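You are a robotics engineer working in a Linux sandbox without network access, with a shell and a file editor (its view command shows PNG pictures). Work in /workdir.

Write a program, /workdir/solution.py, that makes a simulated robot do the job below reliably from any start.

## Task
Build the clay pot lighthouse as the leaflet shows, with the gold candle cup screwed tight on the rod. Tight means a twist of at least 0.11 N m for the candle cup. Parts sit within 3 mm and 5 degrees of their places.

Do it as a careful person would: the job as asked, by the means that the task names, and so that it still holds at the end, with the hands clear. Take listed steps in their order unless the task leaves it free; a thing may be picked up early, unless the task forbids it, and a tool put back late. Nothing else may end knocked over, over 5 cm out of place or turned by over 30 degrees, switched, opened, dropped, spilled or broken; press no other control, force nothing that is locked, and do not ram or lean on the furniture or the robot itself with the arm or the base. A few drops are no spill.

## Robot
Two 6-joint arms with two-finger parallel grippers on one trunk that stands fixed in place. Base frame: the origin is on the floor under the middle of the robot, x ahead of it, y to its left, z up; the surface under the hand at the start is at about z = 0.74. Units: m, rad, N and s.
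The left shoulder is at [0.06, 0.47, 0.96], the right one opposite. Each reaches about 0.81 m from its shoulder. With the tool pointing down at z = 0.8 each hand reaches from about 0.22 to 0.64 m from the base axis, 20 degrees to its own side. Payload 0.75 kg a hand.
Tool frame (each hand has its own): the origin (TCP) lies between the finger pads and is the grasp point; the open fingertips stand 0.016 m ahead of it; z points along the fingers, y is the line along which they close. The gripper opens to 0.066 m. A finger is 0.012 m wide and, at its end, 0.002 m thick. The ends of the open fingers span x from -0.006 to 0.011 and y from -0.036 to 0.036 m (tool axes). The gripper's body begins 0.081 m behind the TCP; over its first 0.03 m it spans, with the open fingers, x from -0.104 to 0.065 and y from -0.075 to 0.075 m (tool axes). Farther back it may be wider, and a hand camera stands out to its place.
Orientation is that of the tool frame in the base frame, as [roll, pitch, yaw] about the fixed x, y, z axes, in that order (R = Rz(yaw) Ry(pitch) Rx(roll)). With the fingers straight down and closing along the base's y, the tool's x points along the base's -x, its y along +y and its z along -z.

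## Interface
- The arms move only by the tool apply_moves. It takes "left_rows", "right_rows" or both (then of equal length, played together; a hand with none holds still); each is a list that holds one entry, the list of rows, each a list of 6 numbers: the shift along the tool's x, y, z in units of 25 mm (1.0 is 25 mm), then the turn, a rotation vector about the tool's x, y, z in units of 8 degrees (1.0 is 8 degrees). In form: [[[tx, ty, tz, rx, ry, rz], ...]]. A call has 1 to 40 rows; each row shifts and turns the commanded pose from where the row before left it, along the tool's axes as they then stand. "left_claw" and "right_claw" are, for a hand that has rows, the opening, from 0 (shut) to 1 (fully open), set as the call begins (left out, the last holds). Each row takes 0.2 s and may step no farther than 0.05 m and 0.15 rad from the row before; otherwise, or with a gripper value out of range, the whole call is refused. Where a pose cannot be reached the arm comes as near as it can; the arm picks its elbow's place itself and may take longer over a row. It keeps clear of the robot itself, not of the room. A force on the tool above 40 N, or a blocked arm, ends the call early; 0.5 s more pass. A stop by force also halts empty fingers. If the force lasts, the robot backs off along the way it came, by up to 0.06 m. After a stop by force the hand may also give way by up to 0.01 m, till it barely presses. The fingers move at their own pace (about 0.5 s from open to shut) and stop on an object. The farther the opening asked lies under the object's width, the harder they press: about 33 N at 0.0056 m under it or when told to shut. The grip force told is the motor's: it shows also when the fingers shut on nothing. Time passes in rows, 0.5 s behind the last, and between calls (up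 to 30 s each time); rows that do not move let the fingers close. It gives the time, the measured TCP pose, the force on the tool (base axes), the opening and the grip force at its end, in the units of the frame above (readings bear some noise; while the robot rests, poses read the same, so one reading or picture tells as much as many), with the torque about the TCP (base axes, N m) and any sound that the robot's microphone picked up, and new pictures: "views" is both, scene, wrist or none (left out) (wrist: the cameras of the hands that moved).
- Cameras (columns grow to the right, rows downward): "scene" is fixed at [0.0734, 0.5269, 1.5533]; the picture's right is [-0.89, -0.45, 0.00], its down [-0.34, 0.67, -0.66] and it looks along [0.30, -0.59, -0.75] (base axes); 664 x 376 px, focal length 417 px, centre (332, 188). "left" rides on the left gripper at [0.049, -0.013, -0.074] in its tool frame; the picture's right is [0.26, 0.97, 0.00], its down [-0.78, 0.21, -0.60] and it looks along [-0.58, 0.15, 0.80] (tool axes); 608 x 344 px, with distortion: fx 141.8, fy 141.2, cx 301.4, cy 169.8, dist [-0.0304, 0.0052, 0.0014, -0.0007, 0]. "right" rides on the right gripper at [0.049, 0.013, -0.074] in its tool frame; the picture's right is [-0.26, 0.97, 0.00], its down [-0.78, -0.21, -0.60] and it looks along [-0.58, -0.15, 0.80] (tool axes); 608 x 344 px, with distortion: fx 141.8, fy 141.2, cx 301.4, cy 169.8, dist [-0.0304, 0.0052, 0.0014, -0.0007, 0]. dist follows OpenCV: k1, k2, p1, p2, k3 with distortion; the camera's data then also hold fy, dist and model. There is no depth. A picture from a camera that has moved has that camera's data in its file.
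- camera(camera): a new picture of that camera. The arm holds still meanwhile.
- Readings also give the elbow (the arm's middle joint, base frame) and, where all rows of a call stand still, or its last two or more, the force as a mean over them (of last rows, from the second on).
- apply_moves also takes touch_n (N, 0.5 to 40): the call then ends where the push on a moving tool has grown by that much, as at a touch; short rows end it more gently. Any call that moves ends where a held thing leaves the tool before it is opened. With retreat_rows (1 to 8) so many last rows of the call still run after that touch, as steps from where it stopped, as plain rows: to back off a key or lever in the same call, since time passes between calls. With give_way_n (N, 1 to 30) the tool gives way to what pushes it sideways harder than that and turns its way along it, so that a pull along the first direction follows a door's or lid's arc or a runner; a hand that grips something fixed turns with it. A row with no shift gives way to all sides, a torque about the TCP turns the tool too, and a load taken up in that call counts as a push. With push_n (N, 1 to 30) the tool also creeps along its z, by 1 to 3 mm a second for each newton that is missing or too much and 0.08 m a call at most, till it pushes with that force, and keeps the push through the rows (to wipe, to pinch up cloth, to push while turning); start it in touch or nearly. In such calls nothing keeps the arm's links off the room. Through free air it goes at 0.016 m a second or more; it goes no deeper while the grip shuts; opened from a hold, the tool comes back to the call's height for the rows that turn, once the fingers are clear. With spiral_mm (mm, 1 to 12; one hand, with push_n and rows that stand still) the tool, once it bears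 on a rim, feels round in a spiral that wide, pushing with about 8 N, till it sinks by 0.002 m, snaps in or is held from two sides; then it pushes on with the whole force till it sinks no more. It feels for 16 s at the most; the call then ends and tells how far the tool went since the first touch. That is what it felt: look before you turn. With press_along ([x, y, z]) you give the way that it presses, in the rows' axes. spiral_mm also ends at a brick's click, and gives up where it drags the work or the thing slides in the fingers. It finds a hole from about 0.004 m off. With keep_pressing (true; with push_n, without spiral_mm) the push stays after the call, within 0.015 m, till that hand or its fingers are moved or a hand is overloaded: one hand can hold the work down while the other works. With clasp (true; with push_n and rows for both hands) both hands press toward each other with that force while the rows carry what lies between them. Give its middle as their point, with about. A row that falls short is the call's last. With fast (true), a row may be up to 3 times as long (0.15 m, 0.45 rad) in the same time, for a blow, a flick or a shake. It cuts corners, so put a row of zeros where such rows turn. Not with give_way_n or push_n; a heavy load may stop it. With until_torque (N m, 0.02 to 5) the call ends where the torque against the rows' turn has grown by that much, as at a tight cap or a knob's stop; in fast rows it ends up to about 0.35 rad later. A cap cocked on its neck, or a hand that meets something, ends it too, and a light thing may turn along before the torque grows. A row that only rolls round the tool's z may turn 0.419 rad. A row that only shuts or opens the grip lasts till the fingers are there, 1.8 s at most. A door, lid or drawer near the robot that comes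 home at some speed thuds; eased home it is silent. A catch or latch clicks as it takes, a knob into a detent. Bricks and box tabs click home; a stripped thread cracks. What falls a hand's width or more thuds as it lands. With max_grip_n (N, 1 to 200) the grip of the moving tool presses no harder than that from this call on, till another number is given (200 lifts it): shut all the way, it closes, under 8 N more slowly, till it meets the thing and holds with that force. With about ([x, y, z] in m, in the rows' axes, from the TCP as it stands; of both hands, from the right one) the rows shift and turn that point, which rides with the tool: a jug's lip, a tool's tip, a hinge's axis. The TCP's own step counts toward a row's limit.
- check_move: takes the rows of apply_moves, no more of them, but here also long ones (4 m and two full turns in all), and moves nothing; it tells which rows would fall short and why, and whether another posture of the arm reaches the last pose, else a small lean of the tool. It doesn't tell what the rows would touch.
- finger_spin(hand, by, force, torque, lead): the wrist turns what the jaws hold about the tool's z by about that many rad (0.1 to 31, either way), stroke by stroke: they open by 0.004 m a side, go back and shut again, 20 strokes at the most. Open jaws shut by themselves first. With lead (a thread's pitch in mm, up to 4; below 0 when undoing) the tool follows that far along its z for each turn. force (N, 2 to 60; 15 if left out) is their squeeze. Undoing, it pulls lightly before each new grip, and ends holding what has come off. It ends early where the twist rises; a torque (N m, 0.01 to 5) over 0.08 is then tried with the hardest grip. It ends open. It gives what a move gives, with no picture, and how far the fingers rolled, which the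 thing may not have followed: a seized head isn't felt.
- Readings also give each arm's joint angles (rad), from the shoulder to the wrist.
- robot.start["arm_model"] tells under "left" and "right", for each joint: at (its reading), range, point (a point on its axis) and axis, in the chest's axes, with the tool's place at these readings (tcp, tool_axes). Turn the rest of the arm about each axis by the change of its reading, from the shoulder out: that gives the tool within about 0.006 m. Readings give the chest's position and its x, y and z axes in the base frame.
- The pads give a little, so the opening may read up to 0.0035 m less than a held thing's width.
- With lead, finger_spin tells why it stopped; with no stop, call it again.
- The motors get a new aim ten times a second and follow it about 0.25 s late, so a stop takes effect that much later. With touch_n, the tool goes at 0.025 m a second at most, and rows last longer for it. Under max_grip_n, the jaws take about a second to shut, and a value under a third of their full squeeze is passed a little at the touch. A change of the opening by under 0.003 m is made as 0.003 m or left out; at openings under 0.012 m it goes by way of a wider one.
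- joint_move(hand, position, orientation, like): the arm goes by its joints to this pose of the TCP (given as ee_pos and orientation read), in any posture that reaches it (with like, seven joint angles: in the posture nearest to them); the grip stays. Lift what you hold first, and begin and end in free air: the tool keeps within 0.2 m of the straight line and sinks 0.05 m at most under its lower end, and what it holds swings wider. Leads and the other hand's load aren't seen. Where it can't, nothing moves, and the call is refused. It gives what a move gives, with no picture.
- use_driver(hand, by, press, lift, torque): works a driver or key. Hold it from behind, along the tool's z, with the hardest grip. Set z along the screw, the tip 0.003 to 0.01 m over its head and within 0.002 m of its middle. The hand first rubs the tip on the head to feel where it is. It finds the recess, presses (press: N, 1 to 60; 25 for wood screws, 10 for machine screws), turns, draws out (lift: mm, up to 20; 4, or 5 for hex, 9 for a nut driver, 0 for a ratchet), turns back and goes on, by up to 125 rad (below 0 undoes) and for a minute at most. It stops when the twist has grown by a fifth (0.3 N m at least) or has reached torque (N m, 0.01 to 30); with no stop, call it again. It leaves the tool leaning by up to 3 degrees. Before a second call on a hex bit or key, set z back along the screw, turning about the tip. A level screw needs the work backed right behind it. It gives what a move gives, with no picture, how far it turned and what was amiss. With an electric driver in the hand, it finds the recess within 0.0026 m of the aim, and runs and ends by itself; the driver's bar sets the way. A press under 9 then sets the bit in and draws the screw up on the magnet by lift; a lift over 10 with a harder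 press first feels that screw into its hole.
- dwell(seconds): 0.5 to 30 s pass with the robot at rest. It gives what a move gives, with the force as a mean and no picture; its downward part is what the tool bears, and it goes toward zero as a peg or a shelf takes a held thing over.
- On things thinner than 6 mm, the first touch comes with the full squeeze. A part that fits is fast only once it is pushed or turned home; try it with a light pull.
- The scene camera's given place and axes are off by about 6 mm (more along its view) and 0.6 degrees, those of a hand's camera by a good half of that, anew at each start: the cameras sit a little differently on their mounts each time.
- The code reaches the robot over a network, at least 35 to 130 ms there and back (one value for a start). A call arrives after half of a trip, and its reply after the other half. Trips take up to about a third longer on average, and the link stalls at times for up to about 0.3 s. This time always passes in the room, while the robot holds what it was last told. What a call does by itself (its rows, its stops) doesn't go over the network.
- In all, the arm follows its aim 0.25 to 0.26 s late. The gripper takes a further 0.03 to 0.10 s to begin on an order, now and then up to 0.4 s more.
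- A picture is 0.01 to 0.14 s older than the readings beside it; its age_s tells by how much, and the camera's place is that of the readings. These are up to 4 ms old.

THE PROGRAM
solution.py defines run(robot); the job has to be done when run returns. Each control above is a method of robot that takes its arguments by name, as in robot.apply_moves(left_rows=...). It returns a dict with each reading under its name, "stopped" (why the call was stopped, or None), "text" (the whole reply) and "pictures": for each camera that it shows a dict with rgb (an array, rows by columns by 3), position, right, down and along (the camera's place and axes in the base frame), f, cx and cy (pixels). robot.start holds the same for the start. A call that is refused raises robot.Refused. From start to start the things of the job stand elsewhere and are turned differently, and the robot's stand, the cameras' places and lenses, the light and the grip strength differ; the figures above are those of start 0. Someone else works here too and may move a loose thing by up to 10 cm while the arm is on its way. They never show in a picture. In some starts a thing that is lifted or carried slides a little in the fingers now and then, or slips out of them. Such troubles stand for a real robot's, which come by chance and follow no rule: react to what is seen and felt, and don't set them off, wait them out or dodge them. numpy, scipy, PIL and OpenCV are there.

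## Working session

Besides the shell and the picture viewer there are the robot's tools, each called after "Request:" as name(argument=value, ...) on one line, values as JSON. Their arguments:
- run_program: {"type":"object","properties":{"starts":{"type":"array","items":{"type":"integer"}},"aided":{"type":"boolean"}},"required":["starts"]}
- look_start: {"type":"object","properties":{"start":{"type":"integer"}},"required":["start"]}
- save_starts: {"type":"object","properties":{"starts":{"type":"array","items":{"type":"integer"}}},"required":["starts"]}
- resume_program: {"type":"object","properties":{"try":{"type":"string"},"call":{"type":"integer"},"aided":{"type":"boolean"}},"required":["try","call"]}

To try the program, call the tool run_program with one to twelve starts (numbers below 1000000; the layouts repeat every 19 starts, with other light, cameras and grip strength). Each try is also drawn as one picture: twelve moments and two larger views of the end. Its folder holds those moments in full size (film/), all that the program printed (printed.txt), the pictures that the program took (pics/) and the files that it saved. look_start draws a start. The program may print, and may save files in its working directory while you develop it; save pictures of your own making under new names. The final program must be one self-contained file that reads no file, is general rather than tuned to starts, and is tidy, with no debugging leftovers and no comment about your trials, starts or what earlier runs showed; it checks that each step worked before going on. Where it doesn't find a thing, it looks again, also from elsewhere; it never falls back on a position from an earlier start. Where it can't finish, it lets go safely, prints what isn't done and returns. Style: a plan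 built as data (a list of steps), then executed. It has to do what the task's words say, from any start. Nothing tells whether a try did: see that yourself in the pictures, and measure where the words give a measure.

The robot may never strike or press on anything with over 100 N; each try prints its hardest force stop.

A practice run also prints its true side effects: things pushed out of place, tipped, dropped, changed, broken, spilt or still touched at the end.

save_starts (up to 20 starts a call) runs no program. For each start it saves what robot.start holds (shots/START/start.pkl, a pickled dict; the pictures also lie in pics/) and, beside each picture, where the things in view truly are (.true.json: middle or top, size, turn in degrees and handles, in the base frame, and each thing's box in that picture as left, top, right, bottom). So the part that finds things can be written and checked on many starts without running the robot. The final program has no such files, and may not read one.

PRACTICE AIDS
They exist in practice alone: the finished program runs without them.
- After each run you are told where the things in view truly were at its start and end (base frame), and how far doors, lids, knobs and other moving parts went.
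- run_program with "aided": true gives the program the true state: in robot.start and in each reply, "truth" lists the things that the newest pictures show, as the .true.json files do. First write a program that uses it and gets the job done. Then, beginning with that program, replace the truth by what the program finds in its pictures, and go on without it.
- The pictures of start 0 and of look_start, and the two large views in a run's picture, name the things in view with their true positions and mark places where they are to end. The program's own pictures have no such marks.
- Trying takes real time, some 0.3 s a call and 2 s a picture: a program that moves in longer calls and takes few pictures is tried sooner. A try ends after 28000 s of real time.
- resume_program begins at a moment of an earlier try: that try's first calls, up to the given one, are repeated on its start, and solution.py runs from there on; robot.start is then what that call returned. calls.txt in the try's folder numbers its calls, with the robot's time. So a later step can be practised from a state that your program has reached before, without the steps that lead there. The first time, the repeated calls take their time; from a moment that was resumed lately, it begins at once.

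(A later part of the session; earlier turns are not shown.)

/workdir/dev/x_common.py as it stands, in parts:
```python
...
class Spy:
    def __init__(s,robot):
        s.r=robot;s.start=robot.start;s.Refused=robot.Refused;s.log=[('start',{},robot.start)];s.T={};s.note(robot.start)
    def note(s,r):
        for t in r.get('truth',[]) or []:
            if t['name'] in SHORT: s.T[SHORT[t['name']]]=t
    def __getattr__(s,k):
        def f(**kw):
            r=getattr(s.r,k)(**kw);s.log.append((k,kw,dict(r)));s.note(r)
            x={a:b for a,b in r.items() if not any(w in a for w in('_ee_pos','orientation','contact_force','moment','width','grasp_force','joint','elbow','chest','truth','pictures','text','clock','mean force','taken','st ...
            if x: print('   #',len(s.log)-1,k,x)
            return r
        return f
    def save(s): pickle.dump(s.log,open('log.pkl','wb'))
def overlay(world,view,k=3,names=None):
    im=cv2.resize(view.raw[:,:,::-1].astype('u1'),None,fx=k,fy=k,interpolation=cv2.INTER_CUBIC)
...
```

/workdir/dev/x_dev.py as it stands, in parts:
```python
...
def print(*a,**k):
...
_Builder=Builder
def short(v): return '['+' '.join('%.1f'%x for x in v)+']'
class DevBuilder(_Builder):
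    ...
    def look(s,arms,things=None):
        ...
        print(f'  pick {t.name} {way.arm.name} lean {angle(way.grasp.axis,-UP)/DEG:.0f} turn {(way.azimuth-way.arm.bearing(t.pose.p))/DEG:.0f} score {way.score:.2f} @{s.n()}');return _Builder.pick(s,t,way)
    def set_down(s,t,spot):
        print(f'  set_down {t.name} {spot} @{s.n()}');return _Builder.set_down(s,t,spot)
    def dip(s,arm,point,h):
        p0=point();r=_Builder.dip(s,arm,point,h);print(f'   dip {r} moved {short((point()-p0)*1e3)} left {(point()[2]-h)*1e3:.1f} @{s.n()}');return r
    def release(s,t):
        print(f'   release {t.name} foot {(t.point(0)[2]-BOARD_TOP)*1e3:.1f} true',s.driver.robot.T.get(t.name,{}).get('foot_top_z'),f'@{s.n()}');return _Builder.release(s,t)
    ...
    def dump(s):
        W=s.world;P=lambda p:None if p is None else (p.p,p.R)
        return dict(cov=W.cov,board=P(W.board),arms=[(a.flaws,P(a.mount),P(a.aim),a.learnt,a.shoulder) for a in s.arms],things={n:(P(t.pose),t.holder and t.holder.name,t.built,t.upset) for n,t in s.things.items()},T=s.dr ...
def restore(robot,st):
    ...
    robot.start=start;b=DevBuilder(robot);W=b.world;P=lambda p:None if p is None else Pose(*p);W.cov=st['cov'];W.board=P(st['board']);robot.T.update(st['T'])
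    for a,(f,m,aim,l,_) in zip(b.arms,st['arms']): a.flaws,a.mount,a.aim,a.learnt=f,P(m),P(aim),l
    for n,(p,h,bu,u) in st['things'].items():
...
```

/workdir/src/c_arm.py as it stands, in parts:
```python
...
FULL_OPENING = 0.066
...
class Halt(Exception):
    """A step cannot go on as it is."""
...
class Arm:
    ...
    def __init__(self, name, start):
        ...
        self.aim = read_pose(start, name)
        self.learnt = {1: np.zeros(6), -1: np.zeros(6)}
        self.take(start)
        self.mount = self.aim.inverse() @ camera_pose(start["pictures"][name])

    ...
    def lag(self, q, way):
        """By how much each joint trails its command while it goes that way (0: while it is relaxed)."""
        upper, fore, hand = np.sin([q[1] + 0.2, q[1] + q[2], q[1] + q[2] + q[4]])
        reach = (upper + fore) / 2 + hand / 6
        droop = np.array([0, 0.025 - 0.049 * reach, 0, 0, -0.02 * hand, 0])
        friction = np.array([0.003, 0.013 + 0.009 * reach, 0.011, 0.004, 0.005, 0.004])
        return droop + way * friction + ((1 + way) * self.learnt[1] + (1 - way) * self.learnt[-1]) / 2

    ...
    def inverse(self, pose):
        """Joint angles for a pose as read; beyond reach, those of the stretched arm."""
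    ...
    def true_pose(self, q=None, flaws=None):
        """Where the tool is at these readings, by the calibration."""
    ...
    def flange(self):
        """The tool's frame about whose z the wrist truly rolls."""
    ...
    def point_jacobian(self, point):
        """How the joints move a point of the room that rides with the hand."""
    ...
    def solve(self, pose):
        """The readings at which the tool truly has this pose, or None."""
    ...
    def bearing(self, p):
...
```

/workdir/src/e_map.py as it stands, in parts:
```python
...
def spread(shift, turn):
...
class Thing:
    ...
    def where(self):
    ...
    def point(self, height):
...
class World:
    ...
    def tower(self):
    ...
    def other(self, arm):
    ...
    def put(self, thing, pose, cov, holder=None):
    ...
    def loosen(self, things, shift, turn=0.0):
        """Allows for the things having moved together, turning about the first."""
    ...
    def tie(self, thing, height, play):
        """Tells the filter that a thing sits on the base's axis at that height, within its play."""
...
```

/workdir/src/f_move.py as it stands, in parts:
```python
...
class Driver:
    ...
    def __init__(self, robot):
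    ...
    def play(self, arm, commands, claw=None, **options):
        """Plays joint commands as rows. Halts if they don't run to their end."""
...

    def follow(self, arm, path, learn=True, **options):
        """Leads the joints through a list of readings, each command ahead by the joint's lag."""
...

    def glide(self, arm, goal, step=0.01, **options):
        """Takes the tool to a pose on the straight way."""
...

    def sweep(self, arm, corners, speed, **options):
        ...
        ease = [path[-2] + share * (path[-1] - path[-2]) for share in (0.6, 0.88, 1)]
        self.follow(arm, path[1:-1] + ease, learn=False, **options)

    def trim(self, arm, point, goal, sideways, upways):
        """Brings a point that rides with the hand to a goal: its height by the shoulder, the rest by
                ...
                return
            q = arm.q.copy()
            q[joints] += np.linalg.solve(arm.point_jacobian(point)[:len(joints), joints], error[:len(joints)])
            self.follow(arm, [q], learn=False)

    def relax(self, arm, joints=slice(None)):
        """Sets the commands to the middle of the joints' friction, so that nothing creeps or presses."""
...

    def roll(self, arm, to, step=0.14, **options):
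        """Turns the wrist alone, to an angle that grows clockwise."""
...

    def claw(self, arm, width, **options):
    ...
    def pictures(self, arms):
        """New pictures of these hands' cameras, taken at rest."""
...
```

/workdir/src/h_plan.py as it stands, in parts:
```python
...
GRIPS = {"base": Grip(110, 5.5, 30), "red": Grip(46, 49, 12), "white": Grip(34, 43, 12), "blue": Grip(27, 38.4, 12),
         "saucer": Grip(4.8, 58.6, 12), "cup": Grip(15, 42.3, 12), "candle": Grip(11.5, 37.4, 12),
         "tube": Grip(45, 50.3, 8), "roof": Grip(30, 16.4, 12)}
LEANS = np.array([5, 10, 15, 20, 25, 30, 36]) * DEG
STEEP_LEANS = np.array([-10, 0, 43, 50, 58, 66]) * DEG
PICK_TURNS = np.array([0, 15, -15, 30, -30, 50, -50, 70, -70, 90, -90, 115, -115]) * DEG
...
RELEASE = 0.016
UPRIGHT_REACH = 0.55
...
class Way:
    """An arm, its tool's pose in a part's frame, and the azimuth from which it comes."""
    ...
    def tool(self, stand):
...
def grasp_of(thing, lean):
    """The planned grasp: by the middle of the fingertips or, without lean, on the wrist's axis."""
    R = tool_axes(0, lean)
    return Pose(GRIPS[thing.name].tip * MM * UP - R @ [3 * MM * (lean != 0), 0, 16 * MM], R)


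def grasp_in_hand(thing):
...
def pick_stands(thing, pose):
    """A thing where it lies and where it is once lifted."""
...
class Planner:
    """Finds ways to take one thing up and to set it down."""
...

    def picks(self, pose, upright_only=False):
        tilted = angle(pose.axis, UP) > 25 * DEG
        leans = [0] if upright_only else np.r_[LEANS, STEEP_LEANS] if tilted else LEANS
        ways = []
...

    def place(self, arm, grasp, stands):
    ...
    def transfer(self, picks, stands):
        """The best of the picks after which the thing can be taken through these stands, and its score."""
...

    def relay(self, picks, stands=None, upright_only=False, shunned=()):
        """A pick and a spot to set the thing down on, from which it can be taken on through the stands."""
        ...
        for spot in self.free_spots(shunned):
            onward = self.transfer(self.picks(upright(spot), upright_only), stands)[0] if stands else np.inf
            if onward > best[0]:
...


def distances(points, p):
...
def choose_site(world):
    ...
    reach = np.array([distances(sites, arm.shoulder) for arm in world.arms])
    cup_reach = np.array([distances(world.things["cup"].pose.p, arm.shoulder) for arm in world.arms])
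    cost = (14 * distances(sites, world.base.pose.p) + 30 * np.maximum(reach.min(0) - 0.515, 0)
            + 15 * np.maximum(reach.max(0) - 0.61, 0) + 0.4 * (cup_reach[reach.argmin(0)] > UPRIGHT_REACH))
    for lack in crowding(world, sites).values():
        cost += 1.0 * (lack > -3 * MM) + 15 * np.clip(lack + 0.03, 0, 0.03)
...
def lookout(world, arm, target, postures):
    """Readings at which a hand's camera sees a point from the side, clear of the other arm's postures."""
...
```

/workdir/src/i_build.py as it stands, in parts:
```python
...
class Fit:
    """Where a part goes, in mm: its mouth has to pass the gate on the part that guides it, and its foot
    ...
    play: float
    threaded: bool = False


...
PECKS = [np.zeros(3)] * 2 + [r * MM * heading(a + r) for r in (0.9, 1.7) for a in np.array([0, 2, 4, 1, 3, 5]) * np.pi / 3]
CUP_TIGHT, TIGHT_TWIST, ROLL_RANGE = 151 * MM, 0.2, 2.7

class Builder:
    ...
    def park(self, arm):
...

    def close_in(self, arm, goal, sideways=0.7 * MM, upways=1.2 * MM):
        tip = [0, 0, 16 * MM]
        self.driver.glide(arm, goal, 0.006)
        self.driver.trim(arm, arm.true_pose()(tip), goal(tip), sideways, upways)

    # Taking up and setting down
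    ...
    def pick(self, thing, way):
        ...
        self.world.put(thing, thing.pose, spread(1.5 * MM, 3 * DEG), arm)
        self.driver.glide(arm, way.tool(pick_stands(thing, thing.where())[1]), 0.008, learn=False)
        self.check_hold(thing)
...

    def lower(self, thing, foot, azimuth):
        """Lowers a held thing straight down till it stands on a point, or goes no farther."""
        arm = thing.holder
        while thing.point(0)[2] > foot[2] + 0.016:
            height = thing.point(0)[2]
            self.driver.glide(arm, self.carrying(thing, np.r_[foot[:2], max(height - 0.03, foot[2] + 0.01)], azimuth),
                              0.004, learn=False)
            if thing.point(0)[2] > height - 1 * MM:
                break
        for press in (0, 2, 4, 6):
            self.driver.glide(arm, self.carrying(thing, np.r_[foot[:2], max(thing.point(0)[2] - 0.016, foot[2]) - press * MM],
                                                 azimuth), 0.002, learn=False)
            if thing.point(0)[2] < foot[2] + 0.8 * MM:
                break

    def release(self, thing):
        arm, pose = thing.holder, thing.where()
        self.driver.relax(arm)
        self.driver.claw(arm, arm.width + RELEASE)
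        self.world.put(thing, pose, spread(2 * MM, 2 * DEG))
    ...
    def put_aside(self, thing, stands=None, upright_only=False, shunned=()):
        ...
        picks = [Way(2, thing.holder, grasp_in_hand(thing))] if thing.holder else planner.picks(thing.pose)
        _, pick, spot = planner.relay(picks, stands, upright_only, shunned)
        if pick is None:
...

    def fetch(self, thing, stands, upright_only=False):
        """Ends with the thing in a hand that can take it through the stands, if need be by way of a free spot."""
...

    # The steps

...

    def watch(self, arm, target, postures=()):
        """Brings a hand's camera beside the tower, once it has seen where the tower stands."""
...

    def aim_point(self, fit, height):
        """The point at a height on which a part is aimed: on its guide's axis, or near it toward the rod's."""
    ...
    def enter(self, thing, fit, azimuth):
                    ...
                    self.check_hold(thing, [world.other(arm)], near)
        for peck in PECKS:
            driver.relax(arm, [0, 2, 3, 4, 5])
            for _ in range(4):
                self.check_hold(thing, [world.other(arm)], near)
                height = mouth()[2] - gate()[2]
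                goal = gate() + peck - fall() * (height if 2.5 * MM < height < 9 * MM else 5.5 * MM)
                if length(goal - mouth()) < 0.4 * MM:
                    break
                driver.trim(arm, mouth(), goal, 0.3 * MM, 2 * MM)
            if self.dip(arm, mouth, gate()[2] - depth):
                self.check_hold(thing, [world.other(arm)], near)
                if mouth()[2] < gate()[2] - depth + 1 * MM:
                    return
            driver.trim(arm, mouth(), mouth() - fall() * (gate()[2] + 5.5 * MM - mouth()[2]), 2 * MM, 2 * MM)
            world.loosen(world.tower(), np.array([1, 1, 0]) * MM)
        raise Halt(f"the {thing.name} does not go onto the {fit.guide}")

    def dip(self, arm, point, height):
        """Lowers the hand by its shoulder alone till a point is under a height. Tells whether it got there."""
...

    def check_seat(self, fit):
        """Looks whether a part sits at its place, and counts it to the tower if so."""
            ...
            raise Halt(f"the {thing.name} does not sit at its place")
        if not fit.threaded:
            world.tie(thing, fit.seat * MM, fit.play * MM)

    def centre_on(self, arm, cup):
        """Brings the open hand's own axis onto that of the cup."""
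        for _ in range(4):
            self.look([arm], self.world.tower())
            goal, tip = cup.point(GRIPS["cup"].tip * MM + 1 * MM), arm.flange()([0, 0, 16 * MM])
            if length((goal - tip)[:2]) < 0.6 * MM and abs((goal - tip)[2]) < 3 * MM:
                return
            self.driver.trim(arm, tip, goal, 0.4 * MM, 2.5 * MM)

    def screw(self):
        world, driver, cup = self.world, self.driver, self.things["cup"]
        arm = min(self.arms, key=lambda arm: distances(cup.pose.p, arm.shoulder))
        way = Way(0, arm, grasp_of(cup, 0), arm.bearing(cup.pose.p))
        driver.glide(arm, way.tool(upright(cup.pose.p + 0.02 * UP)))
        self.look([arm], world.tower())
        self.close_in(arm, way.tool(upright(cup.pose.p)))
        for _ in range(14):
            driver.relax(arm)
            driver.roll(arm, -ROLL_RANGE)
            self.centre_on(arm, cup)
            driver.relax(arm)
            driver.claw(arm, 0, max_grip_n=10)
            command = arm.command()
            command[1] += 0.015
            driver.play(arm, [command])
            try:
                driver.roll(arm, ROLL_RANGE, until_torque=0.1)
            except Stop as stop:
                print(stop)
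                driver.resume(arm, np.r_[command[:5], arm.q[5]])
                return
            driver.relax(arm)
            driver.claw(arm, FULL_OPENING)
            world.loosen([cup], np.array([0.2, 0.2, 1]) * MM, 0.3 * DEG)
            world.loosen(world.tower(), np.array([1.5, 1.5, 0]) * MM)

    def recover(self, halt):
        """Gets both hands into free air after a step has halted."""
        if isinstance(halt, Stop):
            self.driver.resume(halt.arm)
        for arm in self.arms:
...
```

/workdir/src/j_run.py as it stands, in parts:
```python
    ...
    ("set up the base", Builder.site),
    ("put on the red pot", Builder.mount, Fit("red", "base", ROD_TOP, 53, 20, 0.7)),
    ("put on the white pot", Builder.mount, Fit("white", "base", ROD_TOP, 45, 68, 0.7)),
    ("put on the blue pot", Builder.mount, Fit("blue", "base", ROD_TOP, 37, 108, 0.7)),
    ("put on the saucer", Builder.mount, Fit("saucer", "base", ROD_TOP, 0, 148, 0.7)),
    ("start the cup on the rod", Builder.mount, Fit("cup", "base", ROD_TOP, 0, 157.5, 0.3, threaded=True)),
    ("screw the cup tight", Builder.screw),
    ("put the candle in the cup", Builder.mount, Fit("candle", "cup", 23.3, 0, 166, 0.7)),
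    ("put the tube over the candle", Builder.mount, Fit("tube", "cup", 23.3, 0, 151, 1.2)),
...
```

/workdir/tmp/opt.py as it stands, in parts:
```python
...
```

```bash
cd /workdir && export OMP_NUM_THREADS=1; cp -r src tmp/src_v1; python3 - <<'E'
def edit(path,*pairs):
    s=open(path).read()
    for a,b in pairs:
        if isinstance(a,tuple):
            i=s.index(a[0]);j=s.index(a[1],i) if a[1] else len(s);s=s[:i]+b+s[j:]
        else:
            assert s.count(a)==1,(path,a,s.count(a));s=s.replace(a,b)
    open(path,'w').write(s)
import inspect
open('dev/ed.py','w').write('''def edit(path,*pairs):
    s=open(path).read()
    for a,b in pairs:
        if isinstance(a,tuple):
            i=s.index(a[0]);j=s.index(a[1],i) if a[1] else len(s);s=s[:i]+b+s[j:]
        else:
            assert s.count(a)==1,(path,a,s.count(a));s=s.replace(a,b)
    open(path,'w').write(s)
''')
edit('src/c_arm.py',
("        self.learnt = {1: np.zeros(6), -1: np.zeros(6)}\n","        self.burden = np.zeros(6)\n"),
(('        """By how much each joint trails','        upper, fore, hand'),'''        """By how much each joint trails its command while it goes that way (0: while it is relaxed).
        The burden is what a heavy load adds to this while it is raised."""
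'''),
("droop + way * friction + ((1 + way) * self.learnt[1] + (1 - way) * self.learnt[-1]) / 2","droop + way * friction + self.burden * (0.7 - 0.3 * way)"))
edit('src/f_move.py',
(("    def follow(","    def glide("),'''    def follow(self, arm, path, **options):
        """Leads the joints through a list of readings, each command ahead by the joint's lag."""
        commands, before = [], arm.q
        lead = arm.command() - arm.q
        for q in path:
            going = abs(q - before) > 0.4e-3
            lead = np.where(going, arm.lag(q, np.sign(q - before)), lead)
            if not commands:
                commands.append(before + lead)
            before = np.where(going, q, before)
            commands.append(q + lead)
        self.play(arm, commands, **options)

'''),
("ease, learn=False, **options","ease, **options"),
(("            q = arm.q.copy()\n","    def relax("),'''            step = np.zeros(6)
            step[joints] = np.linalg.solve(arm.point_jacobian(point)[:len(joints), joints], error[:len(joints)])
            command = arm.q + step + arm.lag(arm.q, np.sign(step) * [0, 0.8, 0, 1, 1, 0])
            if step[1] * (arm.command() + step - command)[1] > 0:
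                command[1] = arm.command()[1] + step[1]
            self.play(arm, [command])

    def dip(self, arm, point, height):
        """Lowers the hand by its shoulder alone till a point is under a height. Tells whether it got there."""
        rate = -arm.point_jacobian(point())[2, 1]
        command = arm.command()
        command[1] = max(command[1], arm.q[1] + arm.lag(arm.q, np.ones(6))[1])
        while point()[2] > height:
            ahead = (command[1] - arm.q[1] - arm.lag(arm.q, np.ones(6))[1]) * rate
            if ahead > 7 * MM:
                return False
            start, command = command, command + np.eye(6)[1] * np.clip(point()[2] - height + 1 * MM, 2 * MM, 4 * MM) / rate
            self.play(arm, np.linspace(start, command, 3))
        return True

'''),
(("    def relax(","    def roll("),'''    def relax(self, arm):
        """Sets the commands to the middle of the joints' friction, so that nothing creeps or presses."""
        self.play(arm, [arm.q + arm.lag(arm.q, np.zeros(6))])

'''))
edit('src/h_plan.py',
('    """The planned grasp: by the middle of the fingertips or, without lean, on the wrist\'s axis."""\n','    """The planned grasp, by the middle of the fingertips."""\n'),
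("[3 * MM * (lean != 0), 0, 16 * MM]","FINGERTIPS"),
("LEANS = np.array([5, 10, 15, 20, 25, 30, 36]) * DEG\nSTEEP_LEANS = np.array([-10, 0, 43,","FINGERTIPS = np.array([2.5, 0, 16]) * MM\nLEANS = np.array([0, 5, 10, 15, 20, 25, 30, 36]) * DEG\nSTEEP_LEANS = np.array([-10, 43,"),
("    def picks(self, pose, upright_only=False):","    def picks(self, pose):"),
("[0] if upright_only else np.r_[LEANS","np.r_[LEANS"),
("stands=None, upright_only=False, shunned=()","stands=None, shunned=()"),
("self.picks(upright(spot), upright_only)","self.picks(upright(spot))"),
("""    cup_reach = np.array([distances(world.things["cup"].pose.p, arm.shoulder) for arm in world.arms])
    cost = (14 * distances(sites, world.base.pose.p) + 30 * np.maximum(reach.min(0) - 0.515, 0)
            + 15 * np.maximum(reach.max(0) - 0.61, 0) + 0.4 * (cup_reach[reach.argmin(0)] > UPRIGHT_REACH))
""","""    cost = (14 * distances(sites, world.base.where().p) + 30 * np.maximum(reach.min(0) - 0.515, 0)
            + 15 * np.maximum(reach.max(0) - 0.61, 0))
"""))
s=open('src/i_build.py').read().replace(", learn=False","").replace("stands=None, upright_only=False, shunned","stands=None, shunned").replace("stands, upright_only, shunned","stands, shunned");open('src/i_build.py','w').write(s)
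edit('src/i_build.py',
("    threaded: bool = False\n",""),
("""        tip = [0, 0, 16 * MM]
        self.driver.glide(arm, goal, 0.006)
        self.driver.trim(arm, arm.true_pose()(tip), goal(tip), sideways, upways)
""","""        self.driver.glide(arm, goal, 0.006)
        self.driver.trim(arm, arm.true_pose()(FINGERTIPS), goal(FINGERTIPS), sideways, upways)
"""),
("sideways=0.7 * MM, upways=1.2 * MM","sideways=1 * MM, upways=1.2 * MM"),
("""        tip = [0, 0, 16 * MM]
        self.driver.trim(arm, arm.true_pose()(tip), way.tool(thing.pose)(tip), 0.7 * MM, 1.5 * MM)
""","""        self.driver.trim(arm, arm.true_pose()(FINGERTIPS), way.tool(thing.pose)(FINGERTIPS), 1 * MM, 1.5 * MM)
"""),
("""        self.driver.glide(arm, way.tool(pick_stands(thing, thing.where())[1]), 0.008)
        self.check_hold(thing)
        return True
""","""        self.lift(arm, way.tool(pick_stands(thing, thing.pose if not thing.holder else thing.where())[1]))
        self.check_hold(thing)
        return True

    def lift(self, arm, goal):
        \"\"\"Raises a load, allowing for its weight where the arm falls short.\"\"\"
        for _ in range(3):
            self.driver.glide(arm, goal, 0.008)
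            if arm.true_pose().p[2] > goal.p[2] - 8 * MM:
                return
            arm.burden[1] += min((arm.command() - arm.q - arm.lag(arm.q, -np.ones(6)))[1], 0)
""".replace("thing.pose if not thing.holder else thing.where()","thing.where()")),
(("    def lower(","    def set_down("),'''    def lower(self, thing, foot, azimuth):
        """Lowers a held thing straight down till it stands on a point, or goes no farther."""
        arm = thing.holder
        for _ in range(8):
            height = thing.point(0)[2]
            goal = max(height - 0.03, foot[2] + 0.01) if height > foot[2] + 0.016 else foot[2]
            self.driver.glide(arm, self.carrying(thing, np.r_[foot[:2], goal], azimuth), 0.004 if goal > foot[2] else 0.002)
            if goal == foot[2] or thing.point(0)[2] > height - 1 * MM:
                break
        self.driver.dip(arm, lambda: thing.point(0), foot[2] + 0.5 * MM)

    def release(self, thing):
        arm, pose = thing.holder, thing.where()
        arm.burden = np.zeros(6)
        self.driver.relax(arm)
        self.driver.claw(arm, arm.width + RELEASE)
        self.world.put(thing, pose, spread(2 * MM, 2 * DEG))

'''),
(("    def fetch(","    # The steps"),'''    def fetch(self, thing, stands):
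        """Ends with the thing in a hand that can take it through the stands, if need be by way of a free spot."""
        for _ in range(8):
            planner = Planner(self.world, thing)
            if thing.holder:
                if np.isfinite(planner.place(thing.holder, grasp_in_hand(thing), stands()).score):
                    return
            else:
                score, pick = planner.transfer(planner.picks(thing.pose), stands())
                if score > 0.9:
                    self.pick(thing, pick)
                    continue
            self.put_aside(thing, stands())
        raise Halt(f"the {thing.name} could not be taken up")

'''),
(("    def watch(","    def aim_point("),'''    def watch(self, arm, target, postures):
        """Brings a hand's camera beside the tower, clear of the other arm's postures."""
        before = self.world.base.pose.p
        self.travel(arm, lookout(self.world, arm, target, postures))
        if not self.look([arm]) & set(self.world.tower()):
            raise Halt("the tower is not in sight")
        if length(self.world.base.pose.p - before) > 0.015:
            raise Halt("the tower has moved")

    def mount(self, fit):
        world, thing, guide = self.world, self.things[fit.part], self.things[fit.guide]
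        if thing.built:
            return

        def stands():
            return [upright(world.base.point(fit.seat * MM)), upright(np.r_[world.base.pose.p[:2], self.top() + 0.028])]

        self.fetch(thing, stands)
        arm, watcher = thing.holder, world.other(thing.holder)
        azimuth = self.placing(thing, stands())
        postures = [arm.solve(self.carrying(thing, stand.p, azimuth)) for stand in stands()]
        self.travel(arm, postures[1])
        self.watch(watcher, guide.point((fit.gate - fit.mouth / 2) * MM), postures)
        self.check_hold(thing, [watcher])
        self.enter(thing, fit, azimuth)
        self.lower(thing, self.aim_point(fit, fit.seat * MM), azimuth)
        self.release(thing)
        self.withdraw(arm)
        self.check_seat(fit)

'''),
(("        for peck in PECKS:","    def check_seat("),'''        for peck in PECKS:
            driver.relax(arm)
            for looks in range(3):
                self.check_hold(thing, [world.other(arm)], near)
                height = mouth()[2] - gate()[2]
                goal = gate() + peck - fall() * (height if 3 * MM < height < 10 * MM else HOVER)
                if length(goal - mouth()) < 0.5 * fit.play * MM + looks * 0.15 * MM:
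                    break
                driver.trim(arm, mouth(), goal, 0.5 * fit.play * MM, 2.5 * MM)
            if driver.dip(arm, mouth, gate()[2] - depth):
                self.check_hold(thing, [world.other(arm)], near)
                if mouth()[2] < gate()[2] - depth + 1 * MM:
                    return
            driver.trim(arm, mouth(), mouth() - fall() * (gate()[2] + HOVER - mouth()[2]), 2 * MM, 2 * MM)
            world.loosen(world.tower(), np.array([1, 1, 0]) * MM)
        raise Halt(f"the {thing.name} does not go onto the {fit.guide}")

'''),
("""        if not fit.threaded:
            world.tie(thing, fit.seat * MM, fit.play * MM)
""","""        world.tie(thing, fit.seat * MM, fit.play * MM)
"""),
(("    def centre_on(","    def recover("),'''    def centre_on(self, arm, cup):
        """Brings the axis about which the open hand rolls onto that of the cup."""
        for _ in range(4):
            self.look(self.arms, self.world.tower())
            goal, tip = cup.point(GRIPS["cup"].tip * MM + 1 * MM), arm.flange()([0, 0, 16 * MM])
            if length((goal - tip)[:2]) < 1.2 * MM and abs((goal - tip)[2]) < 2.5 * MM:
                return
            self.driver.trim(arm, tip, goal, 0.7 * MM, 1.5 * MM)

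    def stroke(self, arm, cup):
        """Grips the cup and turns it clockwise as far as the wrist goes. Tells whether it took the full twist."""
        driver = self.driver
        driver.relax(arm)
        driver.claw(arm, 0, max_grip_n=10)
        if abs(arm.width - GRIPS["cup"].width * MM) > 3 * MM:
            raise Halt("the fingers missed the cup")
        driver.play(arm, [arm.command() + [0, 0.015, 0, 0, 0, 0]])
        near = cup.pose.p[2] - self.world.base.pose.p[2] < CUP_TIGHT + 2.5 * MM
        roll, taken = -ROLL_RANGE, 0
        while roll < ROLL_RANGE and taken < TAKEN:
            roll = min(roll + (0.05 if taken else 0.2 if near else 0.9), ROLL_RANGE)
            driver.roll(arm, roll)
            taken += taken > 0 or arm.twist > 0.12
        driver.relax(arm)
        driver.claw(arm, FULL_OPENING)
        return taken > 0

    def screw(self):
        world, cup = self.world, self.things["cup"]
        arm = min(self.arms, key=lambda arm: distances(cup.pose.p, arm.shoulder))
        way = Way(0, arm, grasp_of(cup, 0), arm.bearing(cup.pose.p))
        self.park(world.other(arm))
        self.travel(arm, way.tool(upright(cup.pose.p + 0.035 * UP)), claw=FULL_OPENING)
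        q = arm.solve(way.tool(upright(world.base.point(CUP_TIGHT))))
        self.watch(world.other(arm), cup.pose.p, [np.r_[q[:5], roll] for roll in np.linspace(-3, 3, 13)])
        self.look([arm], world.tower())
        self.close_in(arm, way.tool(upright(cup.pose.p)), 2 * MM, 2 * MM)
        for _ in range(14):
            self.driver.relax(arm)
            self.driver.roll(arm, -ROLL_RANGE)
            self.centre_on(arm, cup)
            tight = self.stroke(arm, cup)
            world.loosen([cup], np.array([0.1, 0.1, 1]) * MM, 0.1 * DEG)
            world.loosen(world.tower(), np.array([1.5, 1.5, 0]) * MM)
            if tight:
                break
        self.withdraw(arm)
        self.check_seat(Fit("cup", "base", 0, 0, CUP_TIGHT / MM, 0.3))

'''),
("CUP_TIGHT, TIGHT_TWIST, ROLL_RANGE = 151 * MM, 0.2, 2.7","HOVER = 6 * MM\nCUP_TIGHT, TIGHT_TWIST, ROLL_RANGE = 151 * MM, 0.2, 2.7\nTAKEN = 14"))
edit('src/j_run.py',(", 0.3, threaded=True)",", 0.6)"),('161.5\nPLAN','161.5\nPLAN'),("ROD_TOP, 53, 20, 0.7","ROD_TOP, 52.5, 20, 0.9"),("ROD_TOP, 45, 68, 0.7","ROD_TOP, 44.5, 68, 0.9"),("ROD_TOP, 37, 108, 0.7","ROD_TOP, 36.5, 108, 0.9"),("166, 0.7","166, 0.9"))
edit('dev/x_dev.py',
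(("    def dip(s","    def release(s"),'''    def __init__(s,robot):
        _Builder.__init__(s,robot);D=s.driver;dip,roll,trim=D.dip,D.roll,D.trim
        def dip2(arm,point,h):
            p0=point();r=dip(arm,point,h);print(f'   dip {r} moved {short((point()-p0)*1e3)} left {(point()[2]-h)*1e3:.1f} @{s.n()}');return r
        def roll2(arm,to,**k):
            roll(arm,to,**k);T=D.robot.T;W=s.world;cup=s.things['cup'];lead=arm.command()-arm.q
            if arm.twist>.12 and globals().get('PEEK'): D.pictures([W.other(arm)])
            print('    roll %.2f @%d'%(to,s.n()),'lead',short((lead-arm.lag(arm.q,np.zeros(6)))*1e3),'M %.2f'%arm.twist,'w',arm.width,'tip',short((arm.flange()([0,0,.016])-W.base.pose.p)*1e3),'tilt %.1f'%(angle(arm.flange().axis,-UP)/DEG),'est %.1f'%((cup.pose.p-W.base.pose.p)[2]*1e3),
              *(('| cup',T['cup']['yaw'],T['cup']['foot_top_z'][0],T['cup']['tilt'],'base',T['base']['yaw'],T['base']['centre'][:2],T['base']['tilt']) if T else ()))
        def trim2(arm,point,goal,*a):
            n=s.n();loc=arm.true_pose().inverse()(point);trim(arm,point,goal,*a)
            if s.n()>n: print(f'    trim {s.n()-n}x {short((goal-point)*1e3)} -> {short((goal-arm.true_pose()(loc))*1e3)}')
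        D.dip,D.roll,D.trim=dip2,roll2,trim2
'''),
("a.learnt,a.shoulder","a.burden,a.shoulder"),("a.aim,a.learnt=f,P(m),P(aim),l","a.aim=f,P(m),P(aim)"))
E
echo "TRIES=3;PEEK=1" > tmp/opt.py; dev/mk.sh dev/x_common.py tmp/opt.py dev/x_dev.py; for k in 0 2 7; do timeout 500 python3 dev/mock.py $k | grep -v "look\|roll\|truth\|vs base" | cut -c1-150 | tail -22; done
```

```text
2034 solution.py
    trim 1x [0.4 0.5 7.8] -> [0.1 0.1 -0.0]
cup: 0.0 mm off the axis, +0.0 mm high, 0.0 degrees
== 8 put the candle in the cup @435 t=0.0
  pick candle right lean 5 turn 30 score 1.71 @435
   dip True moved [-0.7 -0.7 -14.0] left -1.5 @458
   dip True moved [0.0 0.0 0.0] left -0.5 @460
   release candle foot 166.0 true [0.749, 0.782] @460
candle: 0.0 mm off the axis, +0.0 mm high, 0.0 degrees
== 9 put the tube over the candle @464 t=0.0
  pick tube right lean 25 turn 0 score 1.79 @464
   dip True moved [-0.7 -0.7 -14.0] left -1.0 @487
   dip True moved [0.0 0.0 0.0] left -0.5 @490
   release tube foot 151.0 true [0.749, 0.81] @490
tube: 0.0 mm off the axis, +0.0 mm high, 0.0 degrees
== 10 put the roof on the tube @494 t=0.0
  pick roof right lean 10 turn 0 score 1.96 @494
   dip True moved [0.0 0.0 -14.1] left -1.1 @517
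   dip True moved [0.0 0.0 0.0] left -0.5 @519
   release roof foot 202.4 true [0.749, 0.791] @519
roof: 0.0 mm off the axis, +0.0 mm high, 0.0 degrees
ALL DONE

    trim 1x [0.5 0.5 8.0] -> [0.1 0.1 0.0]
cup: 0.0 mm off the axis, +0.0 mm high, 0.0 degrees
== 8 put the candle in the cup @435 t=0.0
  pick candle right lean 5 turn 0 score 1.91 @435
   dip True moved [-0.6 -0.7 -14.0] left -1.5 @458
   dip True moved [0.0 0.0 0.0] left -0.5 @460
   release candle foot 166.0 true [0.74, 0.773] @460
candle: 0.0 mm off the axis, +0.0 mm high, 0.0 degrees
== 9 put the tube over the candle @464 t=0.0
  pick tube right lean 30 turn 0 score 1.57 @464
   dip True moved [-0.7 -0.7 -14.0] left -1.0 @487
   dip True moved [0.0 0.0 0.0] left -0.5 @490
   release tube foot 151.0 true [0.749, 0.81] @490
tube: 0.0 mm off the axis, +0.0 mm high, 0.0 degrees
== 10 put the roof on the tube @494 t=0.0
  pick roof right lean 5 turn 0 score 1.79 @494
   dip True moved [0.0 0.0 -14.0] left -1.0 @517
   dip True moved [0.0 0.0 0.0] left -0.5 @519
   release roof foot 202.4 true [0.74, 0.782] @519
roof: 0.0 mm off the axis, +0.0 mm high, 0.0 degrees
ALL DONE

cup: 0.0 mm off the axis, +0.0 mm high, 0.0 degrees
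== 8 put the candle in the cup @434 t=0.0
  pick candle left lean 5 turn 15 score 1.88 @434
    trim 1x [0.3 -0.4 0.0] -> [-0.0 -0.0 -0.0]
   dip True moved [-0.6 0.7 -14.0] left -1.4 @459
   dip True moved [0.0 0.0 0.0] left -0.5 @461
   release candle foot 166.0 true [0.749, 0.782] @461
candle: 0.0 mm off the axis, +0.0 mm high, 0.0 degrees
== 9 put the tube over the candle @465 t=0.0
  pick tube left lean 10 turn 0 score 1.96 @465
   dip True moved [-0.6 0.7 -14.0] left -1.0 @488
   dip True moved [0.0 0.0 0.0] left -0.5 @491
   release tube foot 151.0 true [0.749, 0.81] @491
tube: 0.0 mm off the axis, +0.0 mm high, 0.0 degrees
== 10 put the roof on the tube @495 t=0.0
  pick roof left lean 25 turn 0 score 1.68 @495
   dip True moved [0.0 -0.0 -14.0] left -1.0 @518
   dip True moved [0.0 0.0 0.0] left -0.5 @520
   release roof foot 202.4 true [0.749, 0.791] @520
roof: 0.0 mm off the axis, +0.0 mm high, 0.0 degrees
ALL DONE
```

Request:
run_program(starts=[2,3,4,7], aided=true)

```text
start 2: the program ran to its end; ended at 381 s after 257 calls; force stops 0; side effects: none; picture: runs/021_start2/film.png
truly, at the start (base frame, m): lighthouse base middle [0.425, -0.042, 0.83], turned -91.0 degrees; large red pot middle [0.504, 0.202, 0.777], turned 145.0 degrees; medium white pot middle [0.358, -0.183, 0.773], turned -37.0 degrees; small blue pot middle [0.308, -0.061, 0.769], turned 45.0 degrees; gallery saucer middle [0.47, -0.197, 0.755], turned 23.0 degrees; battery candle middle [0.532, -0.391, 0.756], turned 174.0 degrees; lantern tube middle [0.391, 0.116, 0.779], turned 28.0 degrees; lighthouse roof middle [0.414, -0.384, 0.761], turned -23.0 degrees; candle cup middle [0.402, 0.251, 0.751], turned -112.0 degrees; lighthouse project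 board middle [0.505, -0.043, 0.744], turned -91.0 degrees; lighthouse leaflet middle [0.678, -0.046, 0.882], turned -91.0 degrees
truly, at the end (base frame, m): lighthouse base middle [0.415, -0.073, 0.83], turned -89.0 degrees; large red pot middle [0.416, -0.074, 0.797], turned 70.0 degrees; medium white pot middle [0.416, -0.074, 0.841], turned -33.0 degrees; small blue pot middle [0.417, -0.073, 0.877], turned 34.0 degrees; gallery saucer middle [0.408, -0.075, 0.912], turned 87.0 degrees; battery candle middle [0.532, -0.391, 0.756], turned 174.0 degrees; lantern tube middle [0.391, 0.116, 0.779], turned 28.0 degrees; lighthouse roof middle [0.414, -0.384, 0.761], turned -23.0 degrees; candle cup middle [0.402, 0.251, 0.751], turned -112.0 degrees; lighthouse project board middle [0.505, -0.044, 0.744], turned -91.0 degrees; lighthouse leaflet middle [0.678, -0.046, 0.882], turned -91.0 degrees
!! put on the saucer: a pose is out of reach @212
!! put on the saucer: right hand out of reach, approached as far as the arm can @232
!! put on the saucer: the saucer does not sit at its place @257
GAVE UP

start 3: the program ran to its end; ended at 386 s after 255 calls; force stops 0; side effects: none; picture: runs/021_start3/film.png
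truly, at the start (base frame, m): lighthouse base middle [0.406, 0.086, 0.83], turned 62.0 degrees; large red pot middle [0.552, 0.217, 0.777], turned -101.0 degrees; medium white pot middle [0.485, -0.147, 0.773], turned 141.0 degrees; small blue pot middle [0.411, 0.227, 0.769], turned -82.0 degrees; gallery saucer middle [0.552, -0.246, 0.755], turned 7.0 degrees; battery candle middle [0.344, -0.291, 0.761], turned -112.0 degrees; lantern tube middle [0.57, 0.13, 0.779], turned 167.0 degrees; lighthouse roof middle [0.422, -0.05, 0.77], turned 109.0 degrees; candle cup middle [0.403, 0.294, 0.751], turned 85.0 degrees; lighthouse project board middle [0.538, -0.014, 0.744], turned -89.0 degrees; lighthouse leaflet middle [0.712, -0.013, 0.882], turned -89.0 degrees
truly, at the end (base frame, m): lighthouse base middle [0.408, 0.084, 0.83], turned 63.0 degrees; large red pot middle [0.408, 0.083, 0.797], turned 159.0 degrees; medium white pot middle [0.408, 0.084, 0.841], turned -150.0 degrees; small blue pot middle [0.408, 0.084, 0.877], turned -96.0 degrees; gallery saucer middle [0.313, -0.025, 0.755], turned -43.0 degrees; battery candle middle [0.344, -0.291, 0.761], turned -112.0 degrees; lantern tube middle [0.57, 0.13, 0.779], turned 167.0 degrees; lighthouse roof middle [0.422, -0.05, 0.77], turned 109.0 degrees; lighthouse project board middle [0.538, -0.014, 0.744], turned -89.0 degrees; teal t-shirt middle [0.478, -0.539, 0.772], its own corners (two of the hem, then the upper outer ends) [[0.453, -0.566, 0.741], [0.463, -0.507, 0.741], [0.448, -0.448, 0.741], [0.522, -0.583, 0.741]], the middle of its top edge [0.493, -0.515, 0.801], 19% lying open; lighthouse leaflet middle [0.712, -0.013, 0.882], turned -89.0 degrees
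!! put on the saucer: the saucer is not where it was @221
!! put on the saucer: the saucer is not where it was @238
!! put on the saucer: the saucer is not where it was @255
GAVE UP

start 4: the program ran to its end; ended at 533 s after 559 calls; force stops 0; side effects: tower large is still touched; tower large does not stay where it was left; picture: runs/021_start4/film.png
truly, at the start (base frame, m): lighthouse base middle [0.372, -0.097, 0.83], turned -46.0 degrees; large red pot middle [0.304, 0.204, 0.774], turned 5.0 degrees; medium white pot middle [0.291, -0.304, 0.773], turned 3.0 degrees; small blue pot middle [0.5, 0.093, 0.769], turned -88.0 degrees; gallery saucer middle [0.426, -0.31, 0.755], turned -19.0 degrees; battery candle middle [0.526, -0.323, 0.765], turned 109.0 degrees; lantern tube middle [0.406, 0.068, 0.779], turned 26.0 degrees; lighthouse roof middle [0.365, -0.469, 0.761], turned 71.0 degrees; candle cup middle [0.502, -0.01, 0.76], turned 153.0 degrees; lighthouse project board middle [0.473, -0.066, 0.744], turned -87.0 degrees; lighthouse leaflet middle [0.647, -0.058, 0.882], turned -87.0 degrees; teal t-shirt middle [0.428, -0.639, 0.772], its own corners (two of the hem, then the upper outer ends) [[0.403, -0.666, 0.741], [0.413, -0.607, 0.741], [0.398, -0.548, 0.741], [0.472, -0.683, 0.741]], the middle of its top edge [0.443, -0.615, 0.801], 19% lying open
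truly, at the end (base frame, m): lighthouse base middle [0.372, -0.097, 0.83], turned -46.0 degrees; large red pot middle [0.372, -0.094, 0.892], turned -124.0 degrees; medium white pot middle [0.291, -0.304, 0.773], turned 3.0 degrees; small blue pot middle [0.5, 0.093, 0.769], turned -88.0 degrees; gallery saucer middle [0.426, -0.31, 0.755], turned -19.0 degrees; battery candle middle [0.526, -0.323, 0.765], turned 109.0 degrees; lantern tube middle [0.406, 0.068, 0.779], turned 26.0 degrees; lighthouse roof middle [0.365, -0.469, 0.761], turned 71.0 degrees; candle cup middle [0.502, -0.01, 0.76], turned 153.0 degrees; lighthouse project board middle [0.473, -0.066, 0.744], turned -87.0 degrees; lighthouse leaflet middle [0.647, -0.058, 0.882], turned -87.0 degrees
!! put on the red pot: the red does not go onto the base @199
!! put on the red pot: the red does not go onto the base @385
!! put on the red pot: the red does not go onto the base @559
GAVE UP

start 7: the program ran to its end; ended at 878 s after 582 calls; force stops 0; side effects: none; picture: runs/021_start7/film.png
truly, at the start (base frame, m): lighthouse base middle [0.41, 0.045, 0.83], turned 152.0 degrees; large red pot middle [0.435, 0.299, 0.777], turned -23.0 degrees; medium white pot middle [0.368, -0.276, 0.764], turned 101.0 degrees; small blue pot middle [0.317, 0.387, 0.76], turned 135.0 degrees; gallery saucer middle [0.462, -0.223, 0.754], turned -171.0 degrees; battery candle middle [0.349, 0.163, 0.765], turned -2.0 degrees; lantern tube middle [0.289, 0.062, 0.779], turned -176.0 degrees; lighthouse roof middle [0.387, -0.087, 0.77], turned -78.0 degrees; candle cup middle [0.28, -0.067, 0.76], turned -10.0 degrees; lighthouse project board middle [0.46, 0.042, 0.744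], turned -90.0 degrees; lighthouse leaflet middle [0.634, 0.042, 0.882], turned -90.0 degrees; teal t-shirt middle [0.428, -0.489, 0.772], its own corners (two of the hem, then the upper outer ends) [[0.403, -0.516, 0.741], [0.413, -0.457, 0.741], [0.398, -0.398, 0.741], [0.472, -0.533, 0.741]], the middle of its top edge [0.443, -0.465, 0.801], 19% lying open
truly, at the end (base frame, m): lighthouse base middle [0.375, 0.084, 0.83], turned 44.0 degrees; large red pot middle [0.376, 0.083, 0.797], turned -50.0 degrees; medium white pot middle [0.376, 0.084, 0.841], turned -72.0 degrees; small blue pot middle [0.376, 0.084, 0.877], turned 131.0 degrees; gallery saucer middle [0.375, 0.084, 0.903], turned -145.0 degrees; battery candle middle [0.348, 0.165, 0.765], turned -4.0 degrees; lantern tube middle [0.289, 0.062, 0.779], turned -176.0 degrees; lighthouse roof middle [0.387, -0.087, 0.77], turned -78.0 degrees; candle cup middle [0.375, 0.084, 0.912], turned -180.0 degrees; lighthouse project board middle [0.46, 0.042, 0.744], turned -90.0 degrees; lighthouse leaflet middle [0.634, 0.042, 0.882], turned -90.0 degrees; teal t-shirt middle [0.428, -0.489, 0.772], its own corners (two of the hem, then the upper outer ends) [[0.403, -0.516, 0.741], [0.413, -0.457, 0.741], [0.398, -0.398, 0.741], [0.472, -0.533, 0.741]], the middle of its top edge [0.443, -0.465, 0.801], 19% lying open
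!! screw the cup tight: the fingers missed the cup @569
!! screw the cup tight: the tower is not in sight @576
!! screw the cup tight: the tower is not in sight @582
GAVE UP
```

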